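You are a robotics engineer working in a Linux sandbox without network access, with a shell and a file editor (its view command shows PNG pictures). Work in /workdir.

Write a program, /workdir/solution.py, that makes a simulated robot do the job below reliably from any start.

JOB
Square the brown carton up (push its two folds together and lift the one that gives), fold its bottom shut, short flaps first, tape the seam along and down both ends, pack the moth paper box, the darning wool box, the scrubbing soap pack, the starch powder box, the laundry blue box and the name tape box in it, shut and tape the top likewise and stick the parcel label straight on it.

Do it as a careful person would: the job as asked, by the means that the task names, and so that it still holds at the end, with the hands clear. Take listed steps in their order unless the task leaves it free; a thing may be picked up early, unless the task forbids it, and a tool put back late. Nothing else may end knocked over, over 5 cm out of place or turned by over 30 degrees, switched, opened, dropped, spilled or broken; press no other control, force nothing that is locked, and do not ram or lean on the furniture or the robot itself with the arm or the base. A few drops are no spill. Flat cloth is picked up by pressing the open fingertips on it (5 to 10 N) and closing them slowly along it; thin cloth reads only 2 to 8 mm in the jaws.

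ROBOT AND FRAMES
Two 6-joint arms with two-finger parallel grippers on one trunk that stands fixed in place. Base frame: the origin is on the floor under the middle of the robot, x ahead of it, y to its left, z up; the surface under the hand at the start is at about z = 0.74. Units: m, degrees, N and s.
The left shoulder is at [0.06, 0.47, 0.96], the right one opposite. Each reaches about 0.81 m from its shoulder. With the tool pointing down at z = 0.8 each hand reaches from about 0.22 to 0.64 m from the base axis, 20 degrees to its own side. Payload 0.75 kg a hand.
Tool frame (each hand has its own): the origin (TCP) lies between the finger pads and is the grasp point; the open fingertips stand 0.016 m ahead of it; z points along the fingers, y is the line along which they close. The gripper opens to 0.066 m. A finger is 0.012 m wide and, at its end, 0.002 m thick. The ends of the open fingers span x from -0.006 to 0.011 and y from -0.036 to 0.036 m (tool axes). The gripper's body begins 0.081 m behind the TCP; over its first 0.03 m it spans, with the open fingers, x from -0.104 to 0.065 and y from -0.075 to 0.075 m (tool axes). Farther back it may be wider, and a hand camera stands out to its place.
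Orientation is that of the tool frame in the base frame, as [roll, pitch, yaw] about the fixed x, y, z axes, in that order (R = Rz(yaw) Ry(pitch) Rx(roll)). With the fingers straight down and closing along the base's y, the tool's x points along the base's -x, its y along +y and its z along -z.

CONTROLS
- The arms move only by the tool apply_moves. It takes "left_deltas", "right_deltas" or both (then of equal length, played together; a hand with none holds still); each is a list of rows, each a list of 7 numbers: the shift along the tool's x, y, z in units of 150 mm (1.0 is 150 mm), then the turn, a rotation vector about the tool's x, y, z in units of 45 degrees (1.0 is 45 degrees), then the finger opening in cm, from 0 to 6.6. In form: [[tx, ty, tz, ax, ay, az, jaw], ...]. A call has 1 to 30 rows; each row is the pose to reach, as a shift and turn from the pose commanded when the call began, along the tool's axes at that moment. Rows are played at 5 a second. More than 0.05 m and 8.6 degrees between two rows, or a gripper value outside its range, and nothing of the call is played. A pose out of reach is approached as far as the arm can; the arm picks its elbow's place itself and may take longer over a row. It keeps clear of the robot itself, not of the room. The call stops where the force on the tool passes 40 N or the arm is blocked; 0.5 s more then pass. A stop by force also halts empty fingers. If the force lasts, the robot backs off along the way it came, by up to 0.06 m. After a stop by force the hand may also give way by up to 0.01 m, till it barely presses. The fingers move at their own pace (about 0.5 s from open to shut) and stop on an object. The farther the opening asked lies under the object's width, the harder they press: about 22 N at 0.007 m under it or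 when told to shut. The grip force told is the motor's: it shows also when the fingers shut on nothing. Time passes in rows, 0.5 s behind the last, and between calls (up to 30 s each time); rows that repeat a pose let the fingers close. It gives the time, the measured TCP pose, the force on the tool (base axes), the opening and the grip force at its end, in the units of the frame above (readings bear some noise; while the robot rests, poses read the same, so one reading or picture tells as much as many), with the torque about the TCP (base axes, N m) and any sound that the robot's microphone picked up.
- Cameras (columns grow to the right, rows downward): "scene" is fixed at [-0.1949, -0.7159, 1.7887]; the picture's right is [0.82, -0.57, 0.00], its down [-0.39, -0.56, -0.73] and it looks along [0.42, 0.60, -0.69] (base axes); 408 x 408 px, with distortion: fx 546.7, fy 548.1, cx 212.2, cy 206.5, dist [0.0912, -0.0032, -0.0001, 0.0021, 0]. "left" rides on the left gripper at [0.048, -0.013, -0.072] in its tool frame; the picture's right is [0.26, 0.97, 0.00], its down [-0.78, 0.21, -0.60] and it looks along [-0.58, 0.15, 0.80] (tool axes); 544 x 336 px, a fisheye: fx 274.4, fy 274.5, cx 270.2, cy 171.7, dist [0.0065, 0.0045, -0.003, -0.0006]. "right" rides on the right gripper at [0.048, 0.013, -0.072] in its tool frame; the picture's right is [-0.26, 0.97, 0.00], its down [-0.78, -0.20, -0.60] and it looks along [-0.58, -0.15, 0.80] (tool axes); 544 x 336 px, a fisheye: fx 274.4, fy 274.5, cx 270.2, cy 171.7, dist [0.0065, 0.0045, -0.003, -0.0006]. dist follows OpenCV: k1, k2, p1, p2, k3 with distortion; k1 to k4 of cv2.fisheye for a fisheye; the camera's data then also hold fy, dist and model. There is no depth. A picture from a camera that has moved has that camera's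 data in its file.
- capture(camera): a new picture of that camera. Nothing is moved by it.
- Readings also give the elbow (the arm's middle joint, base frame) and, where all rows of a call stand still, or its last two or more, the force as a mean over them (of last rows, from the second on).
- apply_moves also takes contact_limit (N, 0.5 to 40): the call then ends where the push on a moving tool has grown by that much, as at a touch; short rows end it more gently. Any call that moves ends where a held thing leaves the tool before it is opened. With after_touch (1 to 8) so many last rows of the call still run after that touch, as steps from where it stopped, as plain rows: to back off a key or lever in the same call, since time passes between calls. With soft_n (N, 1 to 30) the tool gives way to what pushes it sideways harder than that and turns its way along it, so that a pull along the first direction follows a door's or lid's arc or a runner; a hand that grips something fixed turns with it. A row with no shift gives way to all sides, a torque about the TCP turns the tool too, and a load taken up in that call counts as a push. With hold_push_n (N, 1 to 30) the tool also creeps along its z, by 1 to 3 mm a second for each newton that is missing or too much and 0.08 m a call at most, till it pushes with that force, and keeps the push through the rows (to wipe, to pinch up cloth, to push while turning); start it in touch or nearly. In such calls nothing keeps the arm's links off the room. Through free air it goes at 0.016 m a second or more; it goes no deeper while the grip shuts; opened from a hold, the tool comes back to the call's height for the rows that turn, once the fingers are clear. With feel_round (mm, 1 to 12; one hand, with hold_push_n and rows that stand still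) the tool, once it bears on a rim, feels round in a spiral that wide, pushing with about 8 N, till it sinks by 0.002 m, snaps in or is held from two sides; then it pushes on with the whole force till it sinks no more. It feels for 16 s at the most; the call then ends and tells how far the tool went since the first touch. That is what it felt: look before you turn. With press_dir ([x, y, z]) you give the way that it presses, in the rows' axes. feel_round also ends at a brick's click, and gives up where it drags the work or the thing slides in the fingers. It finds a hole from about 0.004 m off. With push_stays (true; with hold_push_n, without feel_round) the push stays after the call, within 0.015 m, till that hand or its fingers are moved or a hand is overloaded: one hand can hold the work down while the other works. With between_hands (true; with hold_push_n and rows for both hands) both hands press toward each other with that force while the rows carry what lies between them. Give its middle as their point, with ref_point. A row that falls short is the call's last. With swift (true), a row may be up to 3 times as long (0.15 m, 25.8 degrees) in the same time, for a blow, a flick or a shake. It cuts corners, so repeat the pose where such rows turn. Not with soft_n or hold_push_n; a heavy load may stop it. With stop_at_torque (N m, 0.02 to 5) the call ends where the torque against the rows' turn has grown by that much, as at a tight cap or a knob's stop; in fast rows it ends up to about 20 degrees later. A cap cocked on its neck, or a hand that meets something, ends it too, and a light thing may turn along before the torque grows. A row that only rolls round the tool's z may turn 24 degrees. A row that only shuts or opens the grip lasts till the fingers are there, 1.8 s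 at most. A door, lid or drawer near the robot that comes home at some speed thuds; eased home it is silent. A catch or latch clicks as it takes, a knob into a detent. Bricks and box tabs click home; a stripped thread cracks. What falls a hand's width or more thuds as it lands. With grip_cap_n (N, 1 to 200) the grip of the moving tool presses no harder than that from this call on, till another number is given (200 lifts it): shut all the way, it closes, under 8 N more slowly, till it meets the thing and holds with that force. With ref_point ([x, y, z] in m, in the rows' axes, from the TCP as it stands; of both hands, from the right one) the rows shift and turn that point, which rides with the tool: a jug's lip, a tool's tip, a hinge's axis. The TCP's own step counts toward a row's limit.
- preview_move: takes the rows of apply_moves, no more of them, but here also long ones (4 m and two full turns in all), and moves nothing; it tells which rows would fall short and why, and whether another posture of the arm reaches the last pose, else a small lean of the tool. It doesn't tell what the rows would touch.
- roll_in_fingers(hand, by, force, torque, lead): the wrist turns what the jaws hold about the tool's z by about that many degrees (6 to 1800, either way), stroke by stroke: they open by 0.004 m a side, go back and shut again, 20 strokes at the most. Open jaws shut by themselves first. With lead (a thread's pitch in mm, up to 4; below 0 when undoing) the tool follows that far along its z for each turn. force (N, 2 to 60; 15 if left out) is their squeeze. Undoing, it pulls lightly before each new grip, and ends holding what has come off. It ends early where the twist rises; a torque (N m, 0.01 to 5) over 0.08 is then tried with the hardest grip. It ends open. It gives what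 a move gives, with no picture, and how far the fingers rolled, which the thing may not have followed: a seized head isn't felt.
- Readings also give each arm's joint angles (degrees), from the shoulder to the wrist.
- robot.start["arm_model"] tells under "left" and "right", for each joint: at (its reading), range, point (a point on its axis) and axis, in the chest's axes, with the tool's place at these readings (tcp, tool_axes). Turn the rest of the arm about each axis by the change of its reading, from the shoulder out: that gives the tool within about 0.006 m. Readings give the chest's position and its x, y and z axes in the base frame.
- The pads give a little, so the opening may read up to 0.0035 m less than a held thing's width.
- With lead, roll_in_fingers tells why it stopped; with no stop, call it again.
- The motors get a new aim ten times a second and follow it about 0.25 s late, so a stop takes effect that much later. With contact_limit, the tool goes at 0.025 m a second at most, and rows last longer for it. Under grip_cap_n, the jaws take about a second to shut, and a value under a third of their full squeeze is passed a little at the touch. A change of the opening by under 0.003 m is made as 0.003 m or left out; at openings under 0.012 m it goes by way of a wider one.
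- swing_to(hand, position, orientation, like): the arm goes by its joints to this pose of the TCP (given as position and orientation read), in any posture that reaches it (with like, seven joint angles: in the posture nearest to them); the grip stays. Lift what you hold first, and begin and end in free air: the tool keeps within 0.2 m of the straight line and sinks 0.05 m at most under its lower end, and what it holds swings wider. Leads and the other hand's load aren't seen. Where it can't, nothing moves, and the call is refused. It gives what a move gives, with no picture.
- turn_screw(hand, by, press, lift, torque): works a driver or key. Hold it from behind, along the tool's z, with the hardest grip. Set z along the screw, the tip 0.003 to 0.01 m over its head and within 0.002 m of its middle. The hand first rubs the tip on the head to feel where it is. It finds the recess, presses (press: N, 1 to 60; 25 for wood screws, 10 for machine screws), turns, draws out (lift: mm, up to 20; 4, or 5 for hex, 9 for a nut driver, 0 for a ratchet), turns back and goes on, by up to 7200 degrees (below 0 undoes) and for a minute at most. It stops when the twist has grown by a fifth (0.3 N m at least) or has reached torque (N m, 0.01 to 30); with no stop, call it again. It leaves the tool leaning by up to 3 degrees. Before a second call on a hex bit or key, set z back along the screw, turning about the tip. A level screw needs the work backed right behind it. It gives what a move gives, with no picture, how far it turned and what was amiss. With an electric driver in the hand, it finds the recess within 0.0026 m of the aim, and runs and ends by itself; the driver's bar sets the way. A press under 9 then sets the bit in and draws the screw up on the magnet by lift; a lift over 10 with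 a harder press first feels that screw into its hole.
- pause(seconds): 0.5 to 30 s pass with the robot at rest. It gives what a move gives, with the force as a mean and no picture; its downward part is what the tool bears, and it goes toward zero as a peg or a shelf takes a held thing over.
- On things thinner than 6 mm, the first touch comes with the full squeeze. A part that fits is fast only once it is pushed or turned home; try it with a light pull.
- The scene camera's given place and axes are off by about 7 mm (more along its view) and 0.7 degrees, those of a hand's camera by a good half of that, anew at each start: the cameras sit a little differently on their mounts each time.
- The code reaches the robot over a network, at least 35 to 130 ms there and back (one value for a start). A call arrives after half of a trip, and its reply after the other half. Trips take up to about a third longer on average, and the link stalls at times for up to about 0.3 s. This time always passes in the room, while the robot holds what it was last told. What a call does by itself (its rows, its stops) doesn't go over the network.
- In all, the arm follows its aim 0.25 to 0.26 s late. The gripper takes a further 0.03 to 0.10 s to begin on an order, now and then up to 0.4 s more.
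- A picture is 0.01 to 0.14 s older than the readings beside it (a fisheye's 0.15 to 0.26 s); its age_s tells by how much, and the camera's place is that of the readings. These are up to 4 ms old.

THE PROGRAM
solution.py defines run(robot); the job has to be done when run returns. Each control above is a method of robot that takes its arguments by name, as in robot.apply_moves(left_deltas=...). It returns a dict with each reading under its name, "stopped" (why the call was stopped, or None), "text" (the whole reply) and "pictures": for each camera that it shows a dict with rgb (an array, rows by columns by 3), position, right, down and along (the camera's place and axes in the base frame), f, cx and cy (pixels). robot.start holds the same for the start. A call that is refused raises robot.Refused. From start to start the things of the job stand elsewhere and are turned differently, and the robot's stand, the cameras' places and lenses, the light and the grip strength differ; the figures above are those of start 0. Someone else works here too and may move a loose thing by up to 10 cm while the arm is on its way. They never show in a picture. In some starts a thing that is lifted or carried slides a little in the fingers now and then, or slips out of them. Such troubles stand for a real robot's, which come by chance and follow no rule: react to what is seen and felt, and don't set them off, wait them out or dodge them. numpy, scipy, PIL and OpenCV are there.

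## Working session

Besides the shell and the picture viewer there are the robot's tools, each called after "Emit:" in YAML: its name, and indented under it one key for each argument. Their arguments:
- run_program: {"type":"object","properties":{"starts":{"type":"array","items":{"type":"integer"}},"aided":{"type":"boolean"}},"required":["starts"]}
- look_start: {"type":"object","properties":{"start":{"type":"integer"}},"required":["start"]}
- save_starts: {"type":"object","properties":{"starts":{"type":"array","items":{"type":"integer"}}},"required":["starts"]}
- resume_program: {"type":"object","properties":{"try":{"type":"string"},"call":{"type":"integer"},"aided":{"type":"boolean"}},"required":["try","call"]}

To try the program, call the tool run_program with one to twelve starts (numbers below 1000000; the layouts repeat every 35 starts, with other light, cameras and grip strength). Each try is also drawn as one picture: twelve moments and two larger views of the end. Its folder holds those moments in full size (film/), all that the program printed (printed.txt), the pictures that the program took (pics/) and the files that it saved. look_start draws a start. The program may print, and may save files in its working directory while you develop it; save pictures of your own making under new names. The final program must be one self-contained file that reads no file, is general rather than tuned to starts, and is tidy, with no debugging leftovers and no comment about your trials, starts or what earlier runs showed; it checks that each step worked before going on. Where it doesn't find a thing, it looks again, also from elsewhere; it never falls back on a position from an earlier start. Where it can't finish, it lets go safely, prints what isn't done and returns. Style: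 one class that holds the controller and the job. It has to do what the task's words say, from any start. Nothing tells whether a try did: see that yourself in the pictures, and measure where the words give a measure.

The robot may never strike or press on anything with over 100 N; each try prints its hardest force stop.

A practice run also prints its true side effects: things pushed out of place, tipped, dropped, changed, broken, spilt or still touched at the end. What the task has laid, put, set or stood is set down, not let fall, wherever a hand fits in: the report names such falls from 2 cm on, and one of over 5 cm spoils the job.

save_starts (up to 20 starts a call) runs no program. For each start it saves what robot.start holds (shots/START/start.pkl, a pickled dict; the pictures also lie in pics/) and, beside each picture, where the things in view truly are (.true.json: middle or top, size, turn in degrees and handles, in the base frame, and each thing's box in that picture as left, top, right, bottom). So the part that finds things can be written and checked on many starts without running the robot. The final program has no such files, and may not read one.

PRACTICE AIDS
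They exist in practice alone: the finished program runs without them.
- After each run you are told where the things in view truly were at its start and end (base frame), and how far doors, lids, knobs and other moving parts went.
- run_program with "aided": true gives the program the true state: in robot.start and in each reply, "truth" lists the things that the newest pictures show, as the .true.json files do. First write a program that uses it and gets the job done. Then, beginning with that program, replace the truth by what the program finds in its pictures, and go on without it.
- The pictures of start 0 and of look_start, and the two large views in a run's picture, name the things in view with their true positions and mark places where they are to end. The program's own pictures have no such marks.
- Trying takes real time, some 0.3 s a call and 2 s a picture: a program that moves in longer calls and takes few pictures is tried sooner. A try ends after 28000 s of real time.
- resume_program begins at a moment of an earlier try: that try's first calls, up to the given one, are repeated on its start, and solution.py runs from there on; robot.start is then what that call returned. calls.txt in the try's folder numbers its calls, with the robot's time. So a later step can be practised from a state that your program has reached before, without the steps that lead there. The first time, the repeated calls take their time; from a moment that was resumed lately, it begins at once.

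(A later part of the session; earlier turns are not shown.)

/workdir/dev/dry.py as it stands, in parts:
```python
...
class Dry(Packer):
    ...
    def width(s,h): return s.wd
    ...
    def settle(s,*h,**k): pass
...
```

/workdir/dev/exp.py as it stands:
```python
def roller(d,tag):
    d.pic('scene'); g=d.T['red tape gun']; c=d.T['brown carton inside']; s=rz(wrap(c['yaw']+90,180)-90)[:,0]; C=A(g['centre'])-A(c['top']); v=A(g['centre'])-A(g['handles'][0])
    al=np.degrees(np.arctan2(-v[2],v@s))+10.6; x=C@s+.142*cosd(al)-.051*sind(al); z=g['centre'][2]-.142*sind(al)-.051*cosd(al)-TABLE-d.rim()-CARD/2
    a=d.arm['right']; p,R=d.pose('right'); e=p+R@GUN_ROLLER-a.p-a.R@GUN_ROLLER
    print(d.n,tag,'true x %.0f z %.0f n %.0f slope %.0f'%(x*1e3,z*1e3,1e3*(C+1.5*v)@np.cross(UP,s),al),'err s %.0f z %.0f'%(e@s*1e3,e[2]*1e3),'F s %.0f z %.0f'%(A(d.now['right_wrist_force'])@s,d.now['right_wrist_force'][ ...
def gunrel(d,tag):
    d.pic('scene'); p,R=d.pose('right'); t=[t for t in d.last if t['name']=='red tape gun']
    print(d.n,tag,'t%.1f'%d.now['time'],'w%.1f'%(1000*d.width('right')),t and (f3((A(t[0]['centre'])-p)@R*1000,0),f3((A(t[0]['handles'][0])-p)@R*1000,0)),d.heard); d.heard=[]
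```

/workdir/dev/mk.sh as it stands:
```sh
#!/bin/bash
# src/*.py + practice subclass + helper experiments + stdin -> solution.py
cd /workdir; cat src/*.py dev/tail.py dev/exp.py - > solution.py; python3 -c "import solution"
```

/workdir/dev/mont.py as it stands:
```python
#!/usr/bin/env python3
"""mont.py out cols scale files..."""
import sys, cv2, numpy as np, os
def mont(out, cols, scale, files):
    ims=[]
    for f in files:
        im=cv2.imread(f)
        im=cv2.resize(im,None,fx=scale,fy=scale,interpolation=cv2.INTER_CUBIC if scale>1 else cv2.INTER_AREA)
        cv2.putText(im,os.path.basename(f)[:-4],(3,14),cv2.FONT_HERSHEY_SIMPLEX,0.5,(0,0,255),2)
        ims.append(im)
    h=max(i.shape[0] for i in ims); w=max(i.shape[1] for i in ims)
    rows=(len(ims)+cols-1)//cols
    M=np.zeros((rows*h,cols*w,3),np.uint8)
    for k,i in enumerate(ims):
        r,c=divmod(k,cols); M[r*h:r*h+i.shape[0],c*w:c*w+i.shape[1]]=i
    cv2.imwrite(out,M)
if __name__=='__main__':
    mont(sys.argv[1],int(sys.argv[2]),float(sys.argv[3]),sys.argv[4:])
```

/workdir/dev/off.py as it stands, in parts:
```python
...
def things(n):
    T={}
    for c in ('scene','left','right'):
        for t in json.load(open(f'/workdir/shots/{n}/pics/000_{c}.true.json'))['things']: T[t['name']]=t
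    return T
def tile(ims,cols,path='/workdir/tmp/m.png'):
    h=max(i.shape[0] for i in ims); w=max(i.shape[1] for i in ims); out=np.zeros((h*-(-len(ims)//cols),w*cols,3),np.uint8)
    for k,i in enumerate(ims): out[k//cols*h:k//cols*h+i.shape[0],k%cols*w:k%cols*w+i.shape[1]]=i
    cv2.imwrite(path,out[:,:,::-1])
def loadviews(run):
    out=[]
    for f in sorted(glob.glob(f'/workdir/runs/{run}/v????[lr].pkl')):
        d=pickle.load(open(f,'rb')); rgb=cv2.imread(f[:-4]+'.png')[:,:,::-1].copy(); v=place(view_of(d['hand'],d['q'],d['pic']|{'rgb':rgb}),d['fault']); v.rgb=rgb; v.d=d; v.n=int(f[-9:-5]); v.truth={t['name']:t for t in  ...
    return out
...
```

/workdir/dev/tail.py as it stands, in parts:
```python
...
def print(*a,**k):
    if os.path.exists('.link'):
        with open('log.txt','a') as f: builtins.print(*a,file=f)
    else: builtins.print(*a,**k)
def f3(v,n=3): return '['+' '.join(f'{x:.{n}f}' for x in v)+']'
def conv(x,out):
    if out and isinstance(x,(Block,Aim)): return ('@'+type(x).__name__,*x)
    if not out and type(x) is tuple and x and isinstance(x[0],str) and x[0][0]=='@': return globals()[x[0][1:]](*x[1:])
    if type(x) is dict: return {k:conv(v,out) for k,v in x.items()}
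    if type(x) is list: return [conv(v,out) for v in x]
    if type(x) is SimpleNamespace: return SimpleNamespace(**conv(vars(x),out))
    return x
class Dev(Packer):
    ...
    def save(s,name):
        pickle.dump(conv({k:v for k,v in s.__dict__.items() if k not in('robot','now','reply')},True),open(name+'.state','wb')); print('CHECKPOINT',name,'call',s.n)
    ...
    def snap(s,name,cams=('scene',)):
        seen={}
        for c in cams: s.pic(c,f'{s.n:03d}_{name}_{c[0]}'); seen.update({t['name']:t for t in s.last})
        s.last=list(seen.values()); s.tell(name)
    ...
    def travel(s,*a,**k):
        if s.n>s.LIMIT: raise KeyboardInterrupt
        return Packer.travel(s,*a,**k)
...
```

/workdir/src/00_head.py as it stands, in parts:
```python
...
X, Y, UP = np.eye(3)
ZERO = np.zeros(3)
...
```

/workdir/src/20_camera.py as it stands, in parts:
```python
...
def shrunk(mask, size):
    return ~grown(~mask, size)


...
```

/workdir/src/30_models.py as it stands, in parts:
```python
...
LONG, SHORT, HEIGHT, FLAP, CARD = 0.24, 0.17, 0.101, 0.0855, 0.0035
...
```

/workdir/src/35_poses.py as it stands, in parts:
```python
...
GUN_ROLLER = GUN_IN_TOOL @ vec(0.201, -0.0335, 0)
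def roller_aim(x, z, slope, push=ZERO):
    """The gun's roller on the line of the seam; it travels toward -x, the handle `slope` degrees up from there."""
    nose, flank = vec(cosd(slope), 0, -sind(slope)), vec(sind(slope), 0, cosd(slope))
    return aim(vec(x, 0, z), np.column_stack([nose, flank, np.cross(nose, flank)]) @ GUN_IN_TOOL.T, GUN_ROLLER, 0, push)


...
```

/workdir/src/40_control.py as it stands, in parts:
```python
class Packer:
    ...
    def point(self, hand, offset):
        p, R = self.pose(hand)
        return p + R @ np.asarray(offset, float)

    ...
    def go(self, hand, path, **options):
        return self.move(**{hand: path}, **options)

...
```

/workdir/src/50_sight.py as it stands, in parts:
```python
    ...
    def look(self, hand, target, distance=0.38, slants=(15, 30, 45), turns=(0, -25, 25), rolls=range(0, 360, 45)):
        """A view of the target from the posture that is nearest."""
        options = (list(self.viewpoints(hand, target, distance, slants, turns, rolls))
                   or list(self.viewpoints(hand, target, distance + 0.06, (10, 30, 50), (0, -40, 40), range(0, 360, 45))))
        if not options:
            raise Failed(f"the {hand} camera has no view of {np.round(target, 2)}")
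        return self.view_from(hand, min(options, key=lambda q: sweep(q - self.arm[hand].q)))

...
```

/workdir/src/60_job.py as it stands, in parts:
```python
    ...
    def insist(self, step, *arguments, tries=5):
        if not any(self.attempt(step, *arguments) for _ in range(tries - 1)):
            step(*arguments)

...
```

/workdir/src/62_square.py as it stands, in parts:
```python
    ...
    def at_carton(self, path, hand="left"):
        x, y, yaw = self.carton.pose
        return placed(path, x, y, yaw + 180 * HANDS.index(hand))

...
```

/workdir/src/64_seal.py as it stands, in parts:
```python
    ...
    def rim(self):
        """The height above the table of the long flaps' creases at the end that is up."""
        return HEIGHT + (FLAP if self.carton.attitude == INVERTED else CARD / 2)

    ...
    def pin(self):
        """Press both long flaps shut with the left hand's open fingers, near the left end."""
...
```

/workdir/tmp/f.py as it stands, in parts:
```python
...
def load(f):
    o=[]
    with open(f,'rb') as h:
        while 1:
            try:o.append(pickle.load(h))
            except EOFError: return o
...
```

```bash
cd /workdir; ls runs | tail -30; ls runs/082_start5/*.state; grep -n "^---\|CHECKPOINT" runs/082_start5/log.txt | head -60; cat dev/off.py; cat dev/sub.py; cat dev/logs.sh
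```

```text
067_start5
068_start5
069_start5
070_start5
071_start5
072_start5
073_start5
074_start5
075_start5
076_start5
077_start5
078_start5
079_start5
080_start5
081_start5
082_start16
082_start2
082_start22
082_start5
083_start22
084_start22
085_start22
086_start22
087_start22
088_start22
089_start22
090_start22
091_start22
092_start22
093_start22
runs/082_start5/c130.state
runs/082_start5/c142.state
runs/082_start5/c186.state
runs/082_start5/c234.state
runs/082_start5/c306.state
runs/082_start5/c342.state
runs/082_start5/c375.state
runs/082_start5/c394.state
runs/082_start5/c415.state
runs/082_start5/c434.state
runs/082_start5/c456.state
runs/082_start5/c460.state
runs/082_start5/c50.state
runs/082_start5/c521.state
runs/082_start5/c564.state
runs/082_start5/c639.state
runs/082_start5/c81.state
1:--- survey call 0 t=0
13:CHECKPOINT c50 call 50
14:--- make_room call 50 t=132
18:CHECKPOINT c81 call 81
19:--- square call 81 t=202
27:CHECKPOINT c130 call 130
28:--- invert call 130 t=309
29:CHECKPOINT c142 call 142
30:--- fold_flaps call 142 t=347
39:CHECKPOINT c186 call 186
40:--- tape call 186 t=491
41:--- tape_half call 186 t=491
51:CHECKPOINT c234 call 234
52:--- tape_half call 248 t=627
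65:CHECKPOINT c306 call 306
66:CHECKPOINT c306 call 306
67:--- set_upright call 306 t=751
72:CHECKPOINT c342 call 342
73:--- pack call 342 t=850
80:CHECKPOINT c375 call 375
86:CHECKPOINT c394 call 394
92:CHECKPOINT c415 call 415
98:CHECKPOINT c434 call 434
104:CHECKPOINT c456 call 456
109:CHECKPOINT c460 call 460
110:--- fold_flaps call 460 t=1109
121:CHECKPOINT c521 call 521
122:--- tape call 521 t=1293
123:--- tape_half call 521 t=1293
135:CHECKPOINT c564 call 564
136:--- tape_half call 578 t=1421
150:CHECKPOINT c639 call 639
151:CHECKPOINT c639 call 639
152:--- stick_label call 639 t=1554
158:--- let_go call 685 t=1640
163:--- let_go call 696 t=1661
"""offline access to the program's pieces"""
import glob,json,pickle,sys
exec(''.join(open(f).read() for f in sorted(glob.glob('/workdir/src/*.py'))+['/workdir/dev/tail.py','/workdir/dev/exp.py']))
def start(n): return pickle.load(open(f'/workdir/shots/{n}/start.pkl','rb'))
def things(n):
    T={}
    for c in ('scene','left','right'):
        for t in json.load(open(f'/workdir/shots/{n}/pics/000_{c}.true.json'))['things']: T[t['name']]=t
    return T
def tile(ims,cols,path='/workdir/tmp/m.png'):
    h=max(i.shape[0] for i in ims); w=max(i.shape[1] for i in ims); out=np.zeros((h*-(-len(ims)//cols),w*cols,3),np.uint8)
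    for k,i in enumerate(ims): out[k//cols*h:k//cols*h+i.shape[0],k%cols*w:k%cols*w+i.shape[1]]=i
    cv2.imwrite(path,out[:,:,::-1])
def loadviews(run):
    out=[]
    for f in sorted(glob.glob(f'/workdir/runs/{run}/v????[lr].pkl')):
        d=pickle.load(open(f,'rb')); rgb=cv2.imread(f[:-4]+'.png')[:,:,::-1].copy(); v=place(view_of(d['hand'],d['q'],d['pic']|{'rgb':rgb}),d['fault']); v.rgb=rgb; v.d=d; v.n=int(f[-9:-5]); v.truth={t['name']:t for t in d['truth']}; out.append(v)
    return out
def draw(v,solids,colour=None,label=''):
    im=v.rgb.copy(); yy,xx=np.indices(im.shape[:2])
    if colour:
        for p in project(v,v.origin+patches(v,colour).border@v.axes.T).round().astype(int): im[min(p[1],335),min(p[0],543)]=(255,0,255)
    if len(solids):
        m=(beyond(v,solids,rays(v,np.stack([xx,yy],-1)))<0).reshape(im.shape[:2]); im[m&~shrunk(m,3)]=(0,255,255)
    cv2.putText(im,f'{v.n} {label}',(5,330),0,0.5,(255,255,0),1); return im

def topview(V,res=0.003,z=TABLE):
    X,Y=np.meshgrid(np.arange(0.98,0.1,-res),np.arange(0.85,-0.85,-res),indexing='ij'); P=np.stack([X,Y,np.full_like(X,z)],-1); st=[]
    for v in V:
        px=project(v,P).astype(np.float32); im=cv2.remap(v.rgb,px[...,0],px[...,1],cv2.INTER_LINEAR).astype(np.float32); im[~shows(v,'table',P)[1]]=np.nan; st.append(im)
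    import warnings; warnings.simplefilter('ignore'); return np.nan_to_num(np.nanmedian(st,0)).astype(np.uint8)
def sub(p,a,b):
    p='/workdir/src/'+[f for f in __import__('os').listdir('/workdir/src') if f.startswith(p)][0] if len(p)==2 else p
    t=open(p).read(); assert t.count(a)==1,(p,a,t.count(a)); open(p,'w').write(t.replace(a,b))
#!/bin/bash
# logs of the newest run number (all starts); N = lines, R = run glob
cd /workdir; n=${R:-$(ls runs | sort | tail -1 | cut -d_ -f1)}; for R in runs/${n}*; do echo "== $R"; grep -v CHECKP $R/log.txt | sed 's/; the commanded pose.*//' | uniq | cut -c1-${W:-150} | tail -${N:-60}; grep -A12 Traceback $R/printed.txt | tail -8; done
```

```bash
cd /workdir; tail -40 solution.py; cat runs/093_start22/log.txt | tail -30
```

```text
    def travel(s,*a,**k):
        if s.n>s.LIMIT: raise KeyboardInterrupt
        return Packer.travel(s,*a,**k)
    LIMIT=1500
    def put_in(s,name):
        print('  put_in',name,s.n); Packer.put_in(s,name); s.save(f"c{s.n}")
    def contains(s,views,name):
        r=Packer.contains(s,views,name); t=s.T.get(name)
        if r or name in getattr(s,'tried',()): print('  contains',name[:8],r,t and (f3(t['centre']),t['yaw'],t.get('tilt')))
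        s.tried=getattr(s,'tried',())+(name,); return r
    def taped(s):
        r=Packer.taped(s); print('  taped',s.n,r); return r
    def see_label(s,held):
        r=Packer.see_label(s,held); print('  label',s.n,held,f3(r)); return r

def run(robot):
    try: trial(robot)
    except BaseException as e: print('CRASH','\n'.join(l for l in traceback.format_exc().split('\n') if '~~' not in l and '^^' not in l)[-900:])
def roller(d,tag):
    d.pic('scene'); g=d.T['red tape gun']; c=d.T['brown carton inside']; s=rz(wrap(c['yaw']+90,180)-90)[:,0]; C=A(g['centre'])-A(c['top']); v=A(g['centre'])-A(g['handles'][0])
    al=np.degrees(np.arctan2(-v[2],v@s))+10.6; x=C@s+.142*cosd(al)-.051*sind(al); z=g['centre'][2]-.142*sind(al)-.051*cosd(al)-TABLE-d.rim()-CARD/2
    a=d.arm['right']; p,R=d.pose('right'); e=p+R@GUN_ROLLER-a.p-a.R@GUN_ROLLER
    print(d.n,tag,'true x %.0f z %.0f n %.0f slope %.0f'%(x*1e3,z*1e3,1e3*(C+1.5*v)@np.cross(UP,s),al),'err s %.0f z %.0f'%(e@s*1e3,e[2]*1e3),'F s %.0f z %.0f'%(A(d.now['right_wrist_force'])@s,d.now['right_wrist_force'][2]),'w %.1f'%(d.width('right')*1e3),d.heard,f3(c['top'][:2])); d.heard=[]
def gunrel(d,tag):
    d.pic('scene'); p,R=d.pose('right'); t=[t for t in d.last if t['name']=='red tape gun']
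    print(d.n,tag,'t%.1f'%d.now['time'],'w%.1f'%(1000*d.width('right')),t and (f3((A(t[0]['centre'])-p)@R*1000,0),f3((A(t[0]['handles'][0])-p)@R*1000,0)),d.heard); d.heard=[]
def trial(robot):
    d=Dev(robot,'082_start22/c255'); d.n=255
    pass
    d.insist(d.take_gun); d.pin()
    def at(x, z, slope=105, yaw=0, push=ZERO):
        a=roller_aim(x, d.rim() + CARD / 2 + z, slope, push); r=a.p+a.R@GUN_ROLLER
        return d.at_carton(aim(r,rz(yaw)@a.R,GUN_ROLLER,0,push))
    d.travel(right=[at(0.17, 0.06), at(0.15, -0.048)])
    for yaws,x,F in (((8,8),.126,6),((-4,-4),.126,6),((4,4),.126,6),((-14,-14),.126,6),((8,2,14,2,14,2,8),.126,6),((-4,-4),.134,2),((0,0),.134,2)):
        d.go('right',at(.145,-.07,105,yaws[0])); d.settle('right')
        d.go('right',at(x,-.07,105,yaws[0],-F*X),step=.006); h=d.heard; d.heard=[]
        d.go('right',[at(x,z,105,y,-F*X) for z,y in zip(np.linspace(-.07,0,len(yaws)),yaws)][1:],step=.005); roller(d,f'{yaws} {x} {F} {h}')
        d.go('right',at(.25,0.0)); print('   away',d.heard); d.heard=[]
        if d.width('right')<.01: break
--- take_gun call 255 t=634
  see 258 tape gun ok [0.510 -0.632] -1 err [-7 -3] -1 
278 (8, 8) 0.126 6 [] true x 138 z -9 n -19 slope 100 err s -3 z -2 F s 4 z -7 w 21.9 [] [0.377 0.023]
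   away []
284 (-4, -4) 0.126 6 [] true x 137 z -10 n -33 slope 101 err s -1 z -4 F s 3 z -6 w 22.1 [] [0.377 0.023]
   away []
291 (4, 4) 0.126 6 [] true x 139 z -12 n -20 slope 101 err s -1 z -4 F s 3 z -7 w 21.9 [] [0.376 0.023]
   away []
  >> 293 heard: thud | stopped in row 5 (right hand): the held thing left the tool; the commanded pose is now the measured one
297 (-14, -14) 0.126 6 ['thud'] true x 260 z -8 n -25 slope 103 err s -20 z -0 F s 0 z -2 w 0.0 [] [0.377 0.023]
   away []
```

```bash
cd /workdir; python3 - <<'E'
t=open('dev/exp.py').read()
t=t.replace("f3(c['top'][:2])); d.heard=[]\ndef gunrel","f3(c['top'][:2]),'gy',g['yaw'],'gt',g['tilt']); d.heard=[]\n    return (C+1.5*v)@np.cross(UP,s)\ndef gunrel")
open('dev/exp.py','w').write(t)
E
dev/mk.sh <<'E'
def trial(robot):
    d=Dev(robot,'082_start5/c186'); d.n=186
    d.insist(d.take_gun)
    def at(x,z,n=0,slope=105,push=ZERO):
        a=roller_aim(x, d.rim()+CARD/2+z, slope, push); return d.at_carton(a._replace(p=a.p+n*Y))
    d.travel(right=[at(0.17, 0.06), at(0.15, -0.048)]); d.settle('right'); roller(d,'high')
    tgt=d.point('right',GUN_ROLLER)+0.06*UP
    for turns in ((0,),(-40,),(40,)):
        try: d.look('left',tgt,0.33,(45,60),turns); roller(d,'seen')
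        except Failed as e: print(e)
    d.pin(); d.save('pinned')
    n=0
    for want in (-.03,.03,-.02,.02,-.012,.012,0):
        d.go('right',at(.15,-.07,n)); d.settle('right'); n+=want-roller(d,'  before')
        d.go('right',at(.15,-.07,n)); d.settle('right'); n+=want-roller(d,'  before')
        d.go('right',[at(.14,-.07,n),at(.126,-.07,n,105,-6*X)],step=.006); roller(d,'  on')
        d.go('right',at(.126,-.006,n,105,-6*X),step=.005); roller(d,f'WANT {want} cmd {n:.3f}')
        d.go('right',at(.25,0.0,n)); print('   away',d.heard); d.heard=[]
        if d.width('right')<.01: break
    d.snap('end')
E
```

```text
(no output)
```

Emit:
resume_program:
  try: "082_start5"
  call: 186
  aided: true

```text
start 5: the program ran to its end; ended at 544 s after 28 calls; force stops 0; side effects: post carton back bottom is still touched; post carton front bottom is still touched; post gun is still touched; picture: runs/094_start5/film.png
truly, at the start (base frame, m): brown carton middle [0.403, 0.074, 0.742], turned -79.0 degrees; moth paper box middle [0.477, 0.498, 0.752], turned 127.0 degrees; brown carton inside top [0.359, 0.066, 0.828], turned -79.0 degrees; darning wool box middle [0.687, 0.393, 0.755], turned 31.0 degrees; scrubbing soap pack middle [0.443, 0.347, 0.757], turned 75.0 degrees; starch powder box middle [0.604, 0.106, 0.759], turned -163.0 degrees; laundry blue box middle [0.366, 0.48, 0.755], turned -98.0 degrees; name tape box middle [0.585, 0.244, 0.753], turned 147.0 degrees; parcel label middle [0.446, -0.499, 0.815], turned -71.0 degrees; brown carton front bottom flap middle [0.311, 0.057, 0.742], turned to 0.0 degrees (shut 90.0, open 0.0); brown carton left bottom flap middle [0.308, 0.092, 0.749], turned to 0.0 degrees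 (shut 90.0, open 0.0); brown carton back bottom flap middle [0.342, -0.11, 0.752], turned to 0.0 degrees (shut 90.0, open 0.0); brown carton left wall middle [0.396, 0.109, 0.749], turned to 2.0 degrees (shut 90.0, open 0.0); brown carton back wall middle [0.434, -0.093, 0.752], turned to 178.0 degrees (shut 90.0, open 0.0); brown carton left top flap middle [0.485, 0.125, 0.749], turned to 0.0 degrees (shut 90.0, open 0.0); brown carton front top flap middle [0.495, 0.092, 0.742], turned to 0.0 degrees (shut 90.0, open 0.0)
truly, at the end (base frame, m): brown carton middle [0.283, 0.017, 0.876], turned -84.0 degrees; moth paper box middle [0.477, 0.498, 0.752], turned 127.0 degrees; brown carton inside top [0.37, 0.026, 0.921], turned -84.0 degrees; darning wool box middle [0.687, 0.393, 0.755], turned 31.0 degrees; scrubbing soap pack middle [0.443, 0.347, 0.757], turned 75.0 degrees; starch powder box middle [0.324, 0.331, 0.759], turned -115.0 degrees; laundry blue box middle [0.366, 0.48, 0.755], turned -98.0 degrees; name tape box middle [0.585, 0.244, 0.753], turned 147.0 degrees; parcel label middle [0.446, -0.499, 0.815], turned -71.0 degrees; brown carton left bottom flap middle [0.36, 0.101, 0.922], turned to 91.5 degrees (shut 90.0, open 0.0); red tape gun middle [0.394, -0.228, 1.109], turned 102.0 degrees; brown carton front bottom flap middle [0.326, 0.021, 0.927], turned to 90.3 degrees (shut 90.0, open 0.0); brown carton back bottom flap middle [0.414, 0.024, 0.927], turned to 90.3 degrees (shut 90.0, open 0.0); brown carton back wall middle [0.457, 0.028, 0.876], turned to 92.3 degrees (shut 90.0, open 0.0); brown carton right bottom flap middle [0.38, -0.056, 0.923], turned to 90.5 degrees (shut 90.0, open 0.0); brown carton front top flap middle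 [0.284, 0.017, 0.783], turned to 1.1 degrees (shut 90.0, open 0.0)
truly, parts that move: brown carton front bottom flap turns from 90 (shut) to 0 (open) degrees: 0 at the start, -46.8 to 90.3 on the way, 90.3 at the end; brown carton left bottom flap turns from 90 (shut) to 0 (open) degrees: 0 at the start, 0 to 150.2 on the way, 91.5 at the end; brown carton back bottom flap turns from 90 (shut) to 0 (open) degrees: 0 at the start, -56.8 to 90.3 on the way, 90.3 at the end; brown carton left wall turns from 90 (shut) to 0 (open) degrees: 2 at the start, 2 to 135 on the way, 87.7 at the end; brown carton back wall turns from 90 (shut) to 0 (open) degrees: 178 at the start, 45 to 178 on the way, 92.3 at the end; brown carton left top flap turns from 90 (shut) to 0 (open) degrees: 0 at the start, 0 to 0 on the way, 0 at the end; brown carton front top flap turns from 90 (shut) to 0 (open) degrees: 0 at the start, 0 to 3.2 on the way, 1.1 at the end; brown carton back top flap turns from 90 (shut) to 0 (open) degrees: 0 at the start, -2.1 to 0.5 on the way, 0.2 at the end
```

```bash
cd /workdir; N=70 W=170 dev/logs.sh
```

```text
== runs/094_start5
--- take_gun call 186 t=491
  see 189 tape gun ok [0.572 -0.630] 15 err [-6 -6] -0 
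201 high true x 171 z 58 n -5 slope 106 err s 0 z -1 F s 3 z -6 w 21.7 [] [0.369 0.026] gy 102.0 gt 89
204 seen true x 170 z 58 n -5 slope 106 err s -0 z -1 F s 2 z -4 w 21.7 [] [0.369 0.026] gy 102.0 gt 89
207 seen true x 169 z 56 n -7 slope 106 err s -1 z -2 F s 2 z -6 w 21.7 [] [0.369 0.026] gy 102.0 gt 88
210 seen true x 169 z 57 n -7 slope 106 err s -2 z -1 F s 1 z -6 w 21.7 [] [0.369 0.026] gy 102.0 gt 89
CRASH Traceback (most recent call last):
  File "solution.py", line 1986, in run
    try: trial(robot)
  File "solution.py", line 2007, in trial
    d.pin(); d.save('pinned')
  File "solution.py", line 1920, in save
AttributeError: Can't get local object 'Packer.take_gun.<locals>.<lambda>'
```

```bash
cd /workdir; python3 - <<'E'
t=open('dev/tail.py').read()
t=t.replace("    if type(x) is dict:","    if callable(x): return None\n    if type(x) is dict:")
open('dev/tail.py','w').write(t)
E
python3 dev/mont.py tmp/m.png 3 1 runs/094_start5/v020[0-9]l.png
dev/mk.sh <<'E'
def trial(robot):
    d=Dev(robot,'082_start5/c186'); d.n=186
    d.insist(d.take_gun)
    def at(x,z,n=0,slope=105,push=ZERO):
        a=roller_aim(x, d.rim()+CARD/2+z, slope, push); return d.at_carton(a._replace(p=a.p+n*Y))
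    d.pin()
    d.travel(right=[at(0.17, 0.06), at(0.15, -0.048)]); d.save('pinned')
    n=0
    for want in (-.03,.03,-.02,.02,-.012,.012,0):
        d.go('right',at(.15,-.07,n)); d.settle('right'); n+=want-roller(d,'  before')
        d.go('right',at(.15,-.07,n)); d.settle('right'); n+=want-roller(d,'  before')
        d.go('right',[at(.14,-.07,n),at(.126,-.07,n,105,-6*X)],step=.006); roller(d,'  on')
        d.go('right',at(.126,-.006,n,105,-6*X),step=.005); roller(d,f'WANT {want} cmd {n:.3f}')
        d.go('right',at(.25,0.0,n)); print('   away',d.heard); d.heard=[]
        if d.width('right')<.01: break
    d.snap('end')
E
```

```text
(no output)
```

Emit:
resume_program:
  try: "082_start5"
  call: 186
  aided: true

```text
start 5: the program ran to its end; ended at 618 s after 103 calls; force stops 0; side effects: post carton back bottom is still touched; post carton front bottom is still touched; post gun is still touched; picture: runs/095_start5/film.png
truly, at the start (base frame, m): brown carton middle [0.403, 0.074, 0.742], turned -79.0 degrees; moth paper box middle [0.477, 0.498, 0.752], turned 127.0 degrees; brown carton inside top [0.359, 0.066, 0.828], turned -79.0 degrees; darning wool box middle [0.687, 0.393, 0.755], turned 31.0 degrees; scrubbing soap pack middle [0.443, 0.347, 0.757], turned 75.0 degrees; starch powder box middle [0.604, 0.106, 0.759], turned -163.0 degrees; laundry blue box middle [0.366, 0.48, 0.755], turned -98.0 degrees; name tape box middle [0.585, 0.244, 0.753], turned 147.0 degrees; parcel label middle [0.446, -0.499, 0.815], turned -71.0 degrees; brown carton front bottom flap middle [0.311, 0.057, 0.742], turned to 0.0 degrees (shut 90.0, open 0.0); brown carton left bottom flap middle [0.308, 0.092, 0.749],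 turned to 0.0 degrees (shut 90.0, open 0.0); brown carton back bottom flap middle [0.342, -0.11, 0.752], turned to 0.0 degrees (shut 90.0, open 0.0); brown carton left wall middle [0.396, 0.109, 0.749], turned to 2.0 degrees (shut 90.0, open 0.0); brown carton back wall middle [0.434, -0.093, 0.752], turned to 178.0 degrees (shut 90.0, open 0.0); brown carton left top flap middle [0.485, 0.125, 0.749], turned to 0.0 degrees (shut 90.0, open 0.0); brown carton front top flap middle [0.495, 0.092, 0.742], turned to 0.0 degrees (shut 90.0, open 0.0)
truly, at the end (base frame, m): brown carton middle [0.283, 0.017, 0.876], turned -84.0 degrees; moth paper box middle [0.477, 0.498, 0.752], turned 127.0 degrees; brown carton inside top [0.37, 0.026, 0.921], turned -84.0 degrees; darning wool box middle [0.687, 0.393, 0.755], turned 31.0 degrees; scrubbing soap pack middle [0.443, 0.347, 0.757], turned 75.0 degrees; starch powder box middle [0.324, 0.331, 0.759], turned -115.0 degrees; laundry blue box middle [0.366, 0.48, 0.755], turned -98.0 degrees; name tape box middle [0.585, 0.244, 0.753], turned 147.0 degrees; parcel label middle [0.446, -0.499, 0.815], turned -71.0 degrees; brown carton left bottom flap middle [0.36, 0.101, 0.922], turned to 91.5 degrees (shut 90.0, open 0.0); brown carton left wall middle [0.357, 0.144, 0.876], turned to 87.7 degrees (shut 90.0, open 0.0); brown carton front bottom flap middle [0.326, 0.021, 0.927], turned to 90.3 degrees (shut 90.0, open 0.0); red tape gun middle [0.4, -0.313, 1.044], turned 84.0 degrees; brown carton back bottom flap middle [0.414, 0.024, 0.927], turned to 90.3 degrees (shut 90.0, open 0.0); brown carton back wall middle [0.457, 0.028, 0.876], turned to 92.3 degrees (shut 90.0, open 0.0); brown carton right bottom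 flap middle [0.38, -0.055, 0.923], turned to 90.5 degrees (shut 90.0, open 0.0)
truly, parts that move: brown carton front bottom flap turns from 90 (shut) to 0 (open) degrees: 0 at the start, 0 to 90.3 on the way, 90.3 at the end; brown carton left bottom flap turns from 90 (shut) to 0 (open) degrees: 0 at the start, 0 to 91.5 on the way, 91.5 at the end; brown carton back bottom flap turns from 90 (shut) to 0 (open) degrees: 0 at the start, 0 to 90.3 on the way, 90.3 at the end; brown carton left wall turns from 90 (shut) to 0 (open) degrees: 2 at the start, 2 to 87.7 on the way, 87.7 at the end; brown carton back wall turns from 90 (shut) to 0 (open) degrees: 178 at the start, 92.3 to 178 on the way, 92.3 at the end; brown carton left top flap turns from 90 (shut) to 0 (open) degrees: 0 at the start, 0 to 0 on the way, 0 at the end; brown carton front top flap turns from 90 (shut) to 0 (open) degrees: 0 at the start, 0 to 0 on the way, 0 at the end; brown carton right bottom flap turns from 90 (shut) to 0 (open) degrees: 90.5 at the start, 90.5 to 90.5 on the way, 90.5 at the end
```

```bash
cd /workdir; N=70 W=170 dev/logs.sh
```

```text
== runs/095_start5
--- take_gun call 186 t=491
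  see 189 tape gun ok [0.572 -0.630] 15 err [-6 -6] 0 
207   before true x 150 z -71 n -9 slope 106 err s -0 z -0 F s -0 z -6 w 21.7 [] [0.369 0.026] gy 105.0 gt 88
211   before true x 152 z -71 n -30 slope 106 err s 1 z -0 F s -0 z -3 w 21.7 [] [0.369 0.026] gy 105.0 gt 88
213   on true x 138 z -77 n -31 slope 103 err s 5 z -3 F s 7 z -4 w 22.0 [] [0.369 0.026] gy 107.0 gt 88
215 WANT -0.03 cmd -0.021 true x 137 z -18 n -35 slope 102 err s 0 z -7 F s 4 z -7 w 22.0 [] [0.369 0.026] gy 109.0 gt 88
   away []
220   before true x 157 z -76 n -25 slope 104 err s 2 z -2 F s -1 z -3 w 21.7 [] [0.369 0.026] gy 100.0 gt 89
224   before true x 156 z -74 n 33 slope 104 err s -0 z 1 F s -2 z -3 w 21.7 [] [0.369 0.026] gy 98.0 gt 89
226   on true x 139 z -78 n 28 slope 102 err s 6 z -2 F s 7 z -4 w 22.0 [] [0.369 0.026] gy 97.0 gt 90
228 WANT 0.03 cmd 0.032 true x 139 z -19 n 26 slope 101 err s 2 z -6 F s 4 z -7 w 22.3 [] [0.369 0.026] gy 100.0 gt 89
   away []
233   before true x 157 z -75 n 33 slope 104 err s -0 z 1 F s 2 z -5 w 22.0 [] [0.369 0.026] gy 94.0 gt 90
236   before true x 158 z -76 n -22 slope 104 err s 2 z -0 F s 1 z -3 w 22.0 [] [0.369 0.026] gy 94.0 gt 90
238   on true x 137 z -79 n -20 slope 102 err s 4 z -3 F s 7 z -5 w 22.0 [] [0.369 0.026] gy 94.0 gt 90
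240 WANT -0.02 cmd -0.019 true x 138 z -20 n -25 slope 101 err s 0 z -5 F s 4 z -7 w 22.3 [] [0.369 0.026] gy 97.0 gt 90
   away []
245   before true x 159 z -75 n -16 slope 104 err s 1 z 1 F s -3 z -3 w 22.0 [] [0.369 0.026] gy 92.0 gt 91
249   before true x 158 z -76 n 19 slope 103 err s -2 z 2 F s -2 z -4 w 22.0 [] [0.369 0.026] gy 91.0 gt 91
251   on true x 139 z -80 n 21 slope 102 err s 5 z -3 F s 8 z -5 w 22.0 [] [0.369 0.026] gy 91.0 gt 91
  >> 252 heard: rip
253 WANT 0.02 cmd 0.018 true x 139 z -20 n 14 slope 101 err s 2 z -6 F s 4 z -8 w 22.3 ['rip'] [0.370 0.026] gy 95.0 gt 90
  >> 254 heard: rip, snap
   away ['rip, snap']
256   before true x 159 z -77 n 22 slope 103 err s 1 z -0 F s 2 z -5 w 22.0 [] [0.369 0.026] gy 90.0 gt 91
260   before true x 160 z -78 n -14 slope 103 err s 1 z -0 F s -2 z -5 w 22.0 [] [0.369 0.026] gy 90.0 gt 91
262   on true x 138 z -81 n -11 slope 102 err s 2 z -3 F s 7 z -5 w 22.0 [] [0.370 0.026] gy 89.0 gt 91
264 WANT -0.012 cmd -0.013 true x 138 z -20 n -17 slope 101 err s -0 z -5 F s 5 z -7 w 22.3 [] [0.370 0.026] gy 93.0 gt 91
   away []
269   before true x 157 z -76 n -9 slope 103 err s -1 z 2 F s -2 z -3 w 22.0 [] [0.370 0.026] gy 89.0 gt 91
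272   before true x 158 z -77 n 12 slope 103 err s -1 z 1 F s 2 z -4 w 22.0 [] [0.369 0.026] gy 88.0 gt 91
274   on true x 140 z -81 n 14 slope 101 err s 4 z -2 F s 7 z -4 w 22.0 [] [0.369 0.026] gy 84.0 gt 92
  >> 275 heard: rip
276 WANT 0.012 cmd 0.008 true x 138 z -19 n 10 slope 101 err s -0 z -4 F s 4 z -7 w 22.3 ['rip'] [0.370 0.026] gy 85.0 gt 92
  >> 277 heard: rip, snap
   away ['rip, snap']
281   before true x 159 z -79 n 14 slope 103 err s -1 z -0 F s -3 z -5 w 22.0 [] [0.370 0.026] gy 87.0 gt 92
283   before true x 160 z -79 n -0 slope 103 err s -0 z -0 F s -2 z -4 w 22.0 [] [0.370 0.026] gy 85.0 gt 92
285   on true x 138 z -82 n -0 slope 102 err s 3 z -3 F s 6 z -5 w 22.0 [] [0.370 0.026] gy 83.0 gt 93
  >> 286 heard: rip
287 WANT 0 cmd -0.006 true x 138 z -22 n -6 slope 101 err s -0 z -6 F s 4 z -7 w 22.3 ['rip'] [0.370 0.026] gy 87.0 gt 92
  >> 288 heard: snap
   away ['snap']
   T end C[0.283 0.017 0.876] yaw-84.0 tilt90 G[0.400 -0.313 1.044] yaw84.0 tilt92 h[[0.396, -0.317, 1.139]] babo=90 bawa=92 frbo=90 in[0.370 0.026 0.921] y-84 lebo=92 le
```

View /workdir/tmp/m.png

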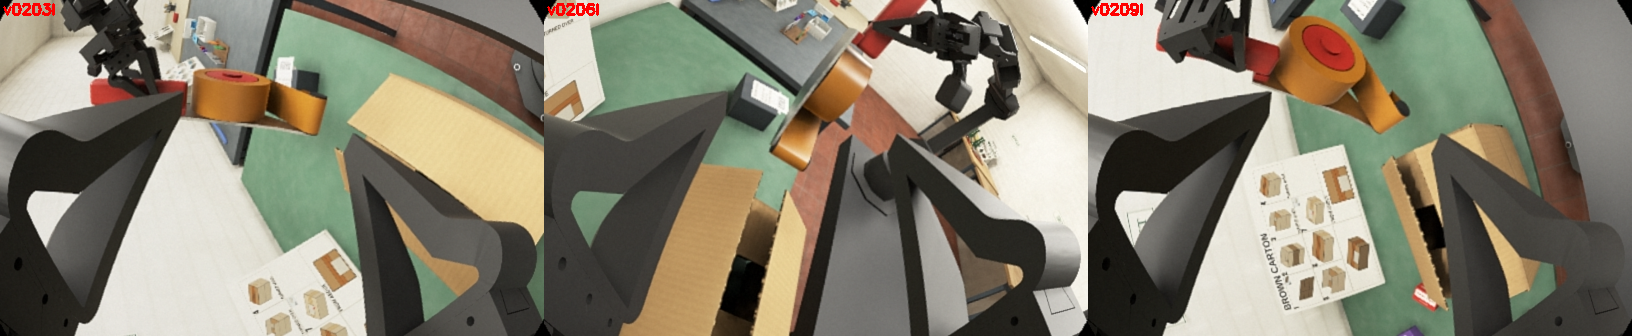

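```bash
cd /workdir; ls runs/095_start5/pics | head -20; ls runs/095_start5/pics | wc -l; ls runs/047_start5/*.png runs/064_start5/*_r.png runs/065_start5/*_r.png 2>/dev/null | head -30
```

```text
227_right.json
227_right.png
230_right.json
230_right.png
249_scene.json
249_scene.png
253_scene.json
253_scene.png
255_scene.json
255_scene.png
257_scene.json
257_scene.png
262_scene.json
262_scene.png
266_scene.json
266_scene.png
268_scene.json
268_scene.png
270_scene.json
270_scene.png
62
runs/047_start5/163_laid_l.png
runs/047_start5/164_laid_s.png
runs/047_start5/180_up_s.png
runs/047_start5/181_up_l.png
runs/047_start5/184_off_s.png
runs/047_start5/185_off_l.png
runs/047_start5/film.png
runs/064_start5/201_free_r.png
runs/064_start5/205_wall_r.png
```

```bash
cd /workdir; ls runs/064_start5/*.png runs/065_start5/*.png | tr '\n' ' '; python3 dev/mont.py tmp/m.png 2 1 runs/064_start5/201_free_r.png runs/064_start5/205_wall_r.png
```

```text
runs/064_start5/200_free_s.png runs/064_start5/201_free_r.png runs/064_start5/204_wall_s.png runs/064_start5/205_wall_r.png runs/064_start5/film.png runs/064_start5/v0180l.png runs/064_start5/v0182r.png runs/064_start5/v0185r.png runs/064_start5/v0220l.png runs/064_start5/v0222r.png runs/064_start5/v0224r.png runs/065_start5/film.png runs/065_start5/v0180l.png runs/065_start5/v0182r.png runs/065_start5/v0185r.png runs/065_start5/v0234l.png runs/065_start5/v0236r.png runs/065_start5/v0238r.png 
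```

View /workdir/tmp/m.png

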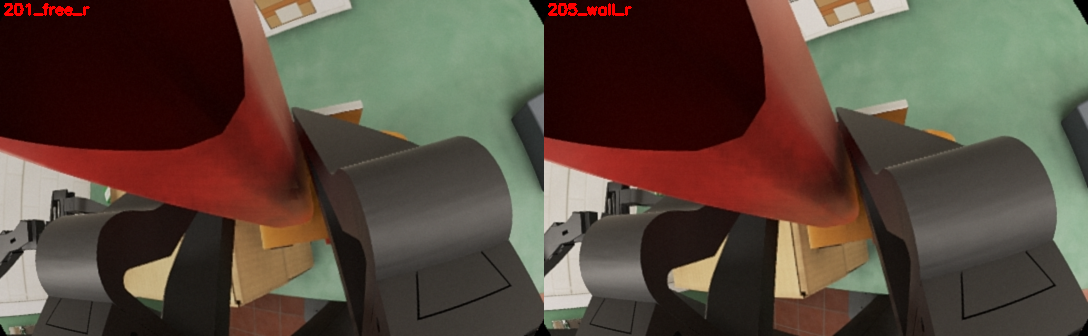

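```bash
cd /workdir; cat > tmp/a.py <<'E'
exec(open('/workdir/dev/off.py').read())
for run in ('082_start2','082_start22','083_start22','088_start22','092_start22'):
    V=loadviews(run)
    for v in V:
        t=v.truth.get('red tape gun')
        if t and (t['tilt']>5 or t['centre'][2]>.772): print(run,v.n,v.hand,t)
E
python3 tmp/a.py | cut -c1-230 | awk '{k=$1 $7 $8 $9 $10 $11; if(c[k]++<3)print}'
```

```text
082_start2 458 right {'name': 'red tape gun', 'centre': [0.41, -0.332, 0.767], 'size': [0.307, 0.125, 0.058], 'yaw': 120.0, 'tilt': 176, 'foot_top_z': [0.727, 0.808], 'handles': [[0.442, -0.421, 0.761]]}
082_start2 460 right {'name': 'red tape gun', 'centre': [0.41, -0.332, 0.767], 'size': [0.307, 0.125, 0.058], 'yaw': 120.0, 'tilt': 176, 'foot_top_z': [0.727, 0.808], 'handles': [[0.442, -0.421, 0.761]]}
082_start2 462 right {'name': 'red tape gun', 'centre': [0.41, -0.332, 0.767], 'size': [0.307, 0.125, 0.058], 'yaw': 120.0, 'tilt': 176, 'foot_top_z': [0.727, 0.808], 'handles': [[0.442, -0.421, 0.761]]}
082_start22 293 right {'name': 'red tape gun', 'centre': [0.457, -0.371, 0.806], 'size': [0.307, 0.125, 0.058], 'yaw': 120.0, 'tilt': 90, 'foot_top_z': [0.731, 0.881], 'handles': [[0.502, -0.451, 0.831]]}
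082_start22 295 right {'name': 'red tape gun', 'centre': [0.457, -0.371, 0.806], 'size': [0.307, 0.125, 0.058], 'yaw': 120.0, 'tilt': 90, 'foot_top_z': [0.731, 0.881], 'handles': [[0.502, -0.451, 0.831]]}
082_start22 297 right {'name': 'red tape gun', 'centre': [0.457, -0.371, 0.806], 'size': [0.307, 0.125, 0.058], 'yaw': 120.0, 'tilt': 90, 'foot_top_z': [0.731, 0.881], 'handles': [[0.502, -0.451, 0.831]]}
```

```bash
cd /workdir; cat > tmp/a.py <<'E'
exec(open('/workdir/dev/off.py').read())
def hsv(rgb): return cv2.cvtColor(cv2.GaussianBlur(rgb.astype(np.float32) / 255, (3, 3), 0.7), cv2.COLOR_RGB2HSV)
ims=[]
for run,ns in (('094_start5',(203,206,209)),('082_start2',(458,460,462)),('082_start22',(293,295,297))):
    for n in ns:
        f=glob.glob(f'/workdir/runs/{run}/v{n:04d}?.png')[0]; rgb=cv2.imread(f)[:,:,::-1].copy(); H=hsv(rgb)
        m=(H[...,0]>16)&(H[...,0]<42)&(H[...,1]>.72)&(H[...,2]>.15)
        o=rgb.copy(); o[m&~shrunk(m,3)]=(0,255,255); ims.append(o)
tile(ims,3)
# saturation of carton / tape over all starts
for n in range(0,40):
    T=things(n); out=[]
    for c in ('left','right'):
        rgb=cv2.imread(f'/workdir/shots/{n}/pics/000_{c}.png')[:,:,::-1]; H=hsv(rgb)
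        for t in json.load(open(f'/workdir/shots/{n}/pics/000_{c}.true.json'))['things']:
            if t['name'] in('red tape gun','brown carton') and 'box' in t:
                l,u,r,b=map(int,t['box']); h=H[max(u,0):b,max(l,0):r].reshape(-1,3); h=h[(h[:,0]>16)&(h[:,0]<50)&(h[:,1]>.25)&(h[:,2]>.15)]
                if len(h)>200: out.append(t['name'][:3]+' s'+f3(np.percentile(h[:,1],(10,50,95)),2)+' h%.0f'%np.median(h[:,0]))
    print(n,*out)
E
python3 tmp/a.py
```

```text
0
1
2 bro s[0.32 0.34 0.40] h40
3 bro s[0.46 0.48 0.51] h37
4 bro s[0.33 0.41 0.44] h37
5 bro s[0.40 0.43 0.44] h39
6 bro s[0.44 0.45 0.47] h36 red s[0.26 0.42 0.58] h34
7 bro s[0.41 0.42 0.43] h38
8 bro s[0.40 0.43 0.48] h41
9 bro s[0.52 0.54 0.57] h32
10 bro s[0.47 0.50 0.53] h36
11 bro s[0.26 0.28 0.29] h49
12
13
14 bro s[0.32 0.35 0.40] h41
15 bro s[0.35 0.38 0.43] h41 red s[0.32 0.38 0.81] h42
16 bro s[0.35 0.36 0.37] h42
17 bro s[0.48 0.49 0.52] h34
18 bro s[0.42 0.44 0.46] h38
19 bro s[0.40 0.41 0.43] h38 bro s[0.29 0.32 0.39] h44
20 bro s[0.45 0.47 0.51] h34
21 bro s[0.44 0.45 0.47] h36
22 bro s[0.36 0.38 0.40] h40
23 bro s[0.44 0.46 0.49] h32
24 bro s[0.34 0.36 0.40] h40 red s[0.32 0.48 0.75] h36
25 bro s[0.39 0.41 0.46] h36
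26 bro s[0.37 0.39 0.44] h42
27 bro s[0.34 0.38 0.40] h40
28 bro s[0.47 0.49 0.50] h34
29 bro s[0.39 0.41 0.45] h41
30 bro s[0.44 0.45 0.47] h33
31 bro s[0.45 0.47 0.50] h34
32 bro s[0.42 0.43 0.46] h37 red s[0.43 0.44 0.46] h37 red s[0.26 0.60 0.76] h33
33
34 bro s[0.38 0.42 0.44] h36
35 red s[0.35 0.49 0.74] h33 red s[0.26 0.30 0.76] h30
36 bro s[0.39 0.44 0.46] h34
37 bro s[0.40 0.42 0.45] h36
38 bro s[0.40 0.42 0.44] h37 red s[0.26 0.37 0.78] h37
39
```

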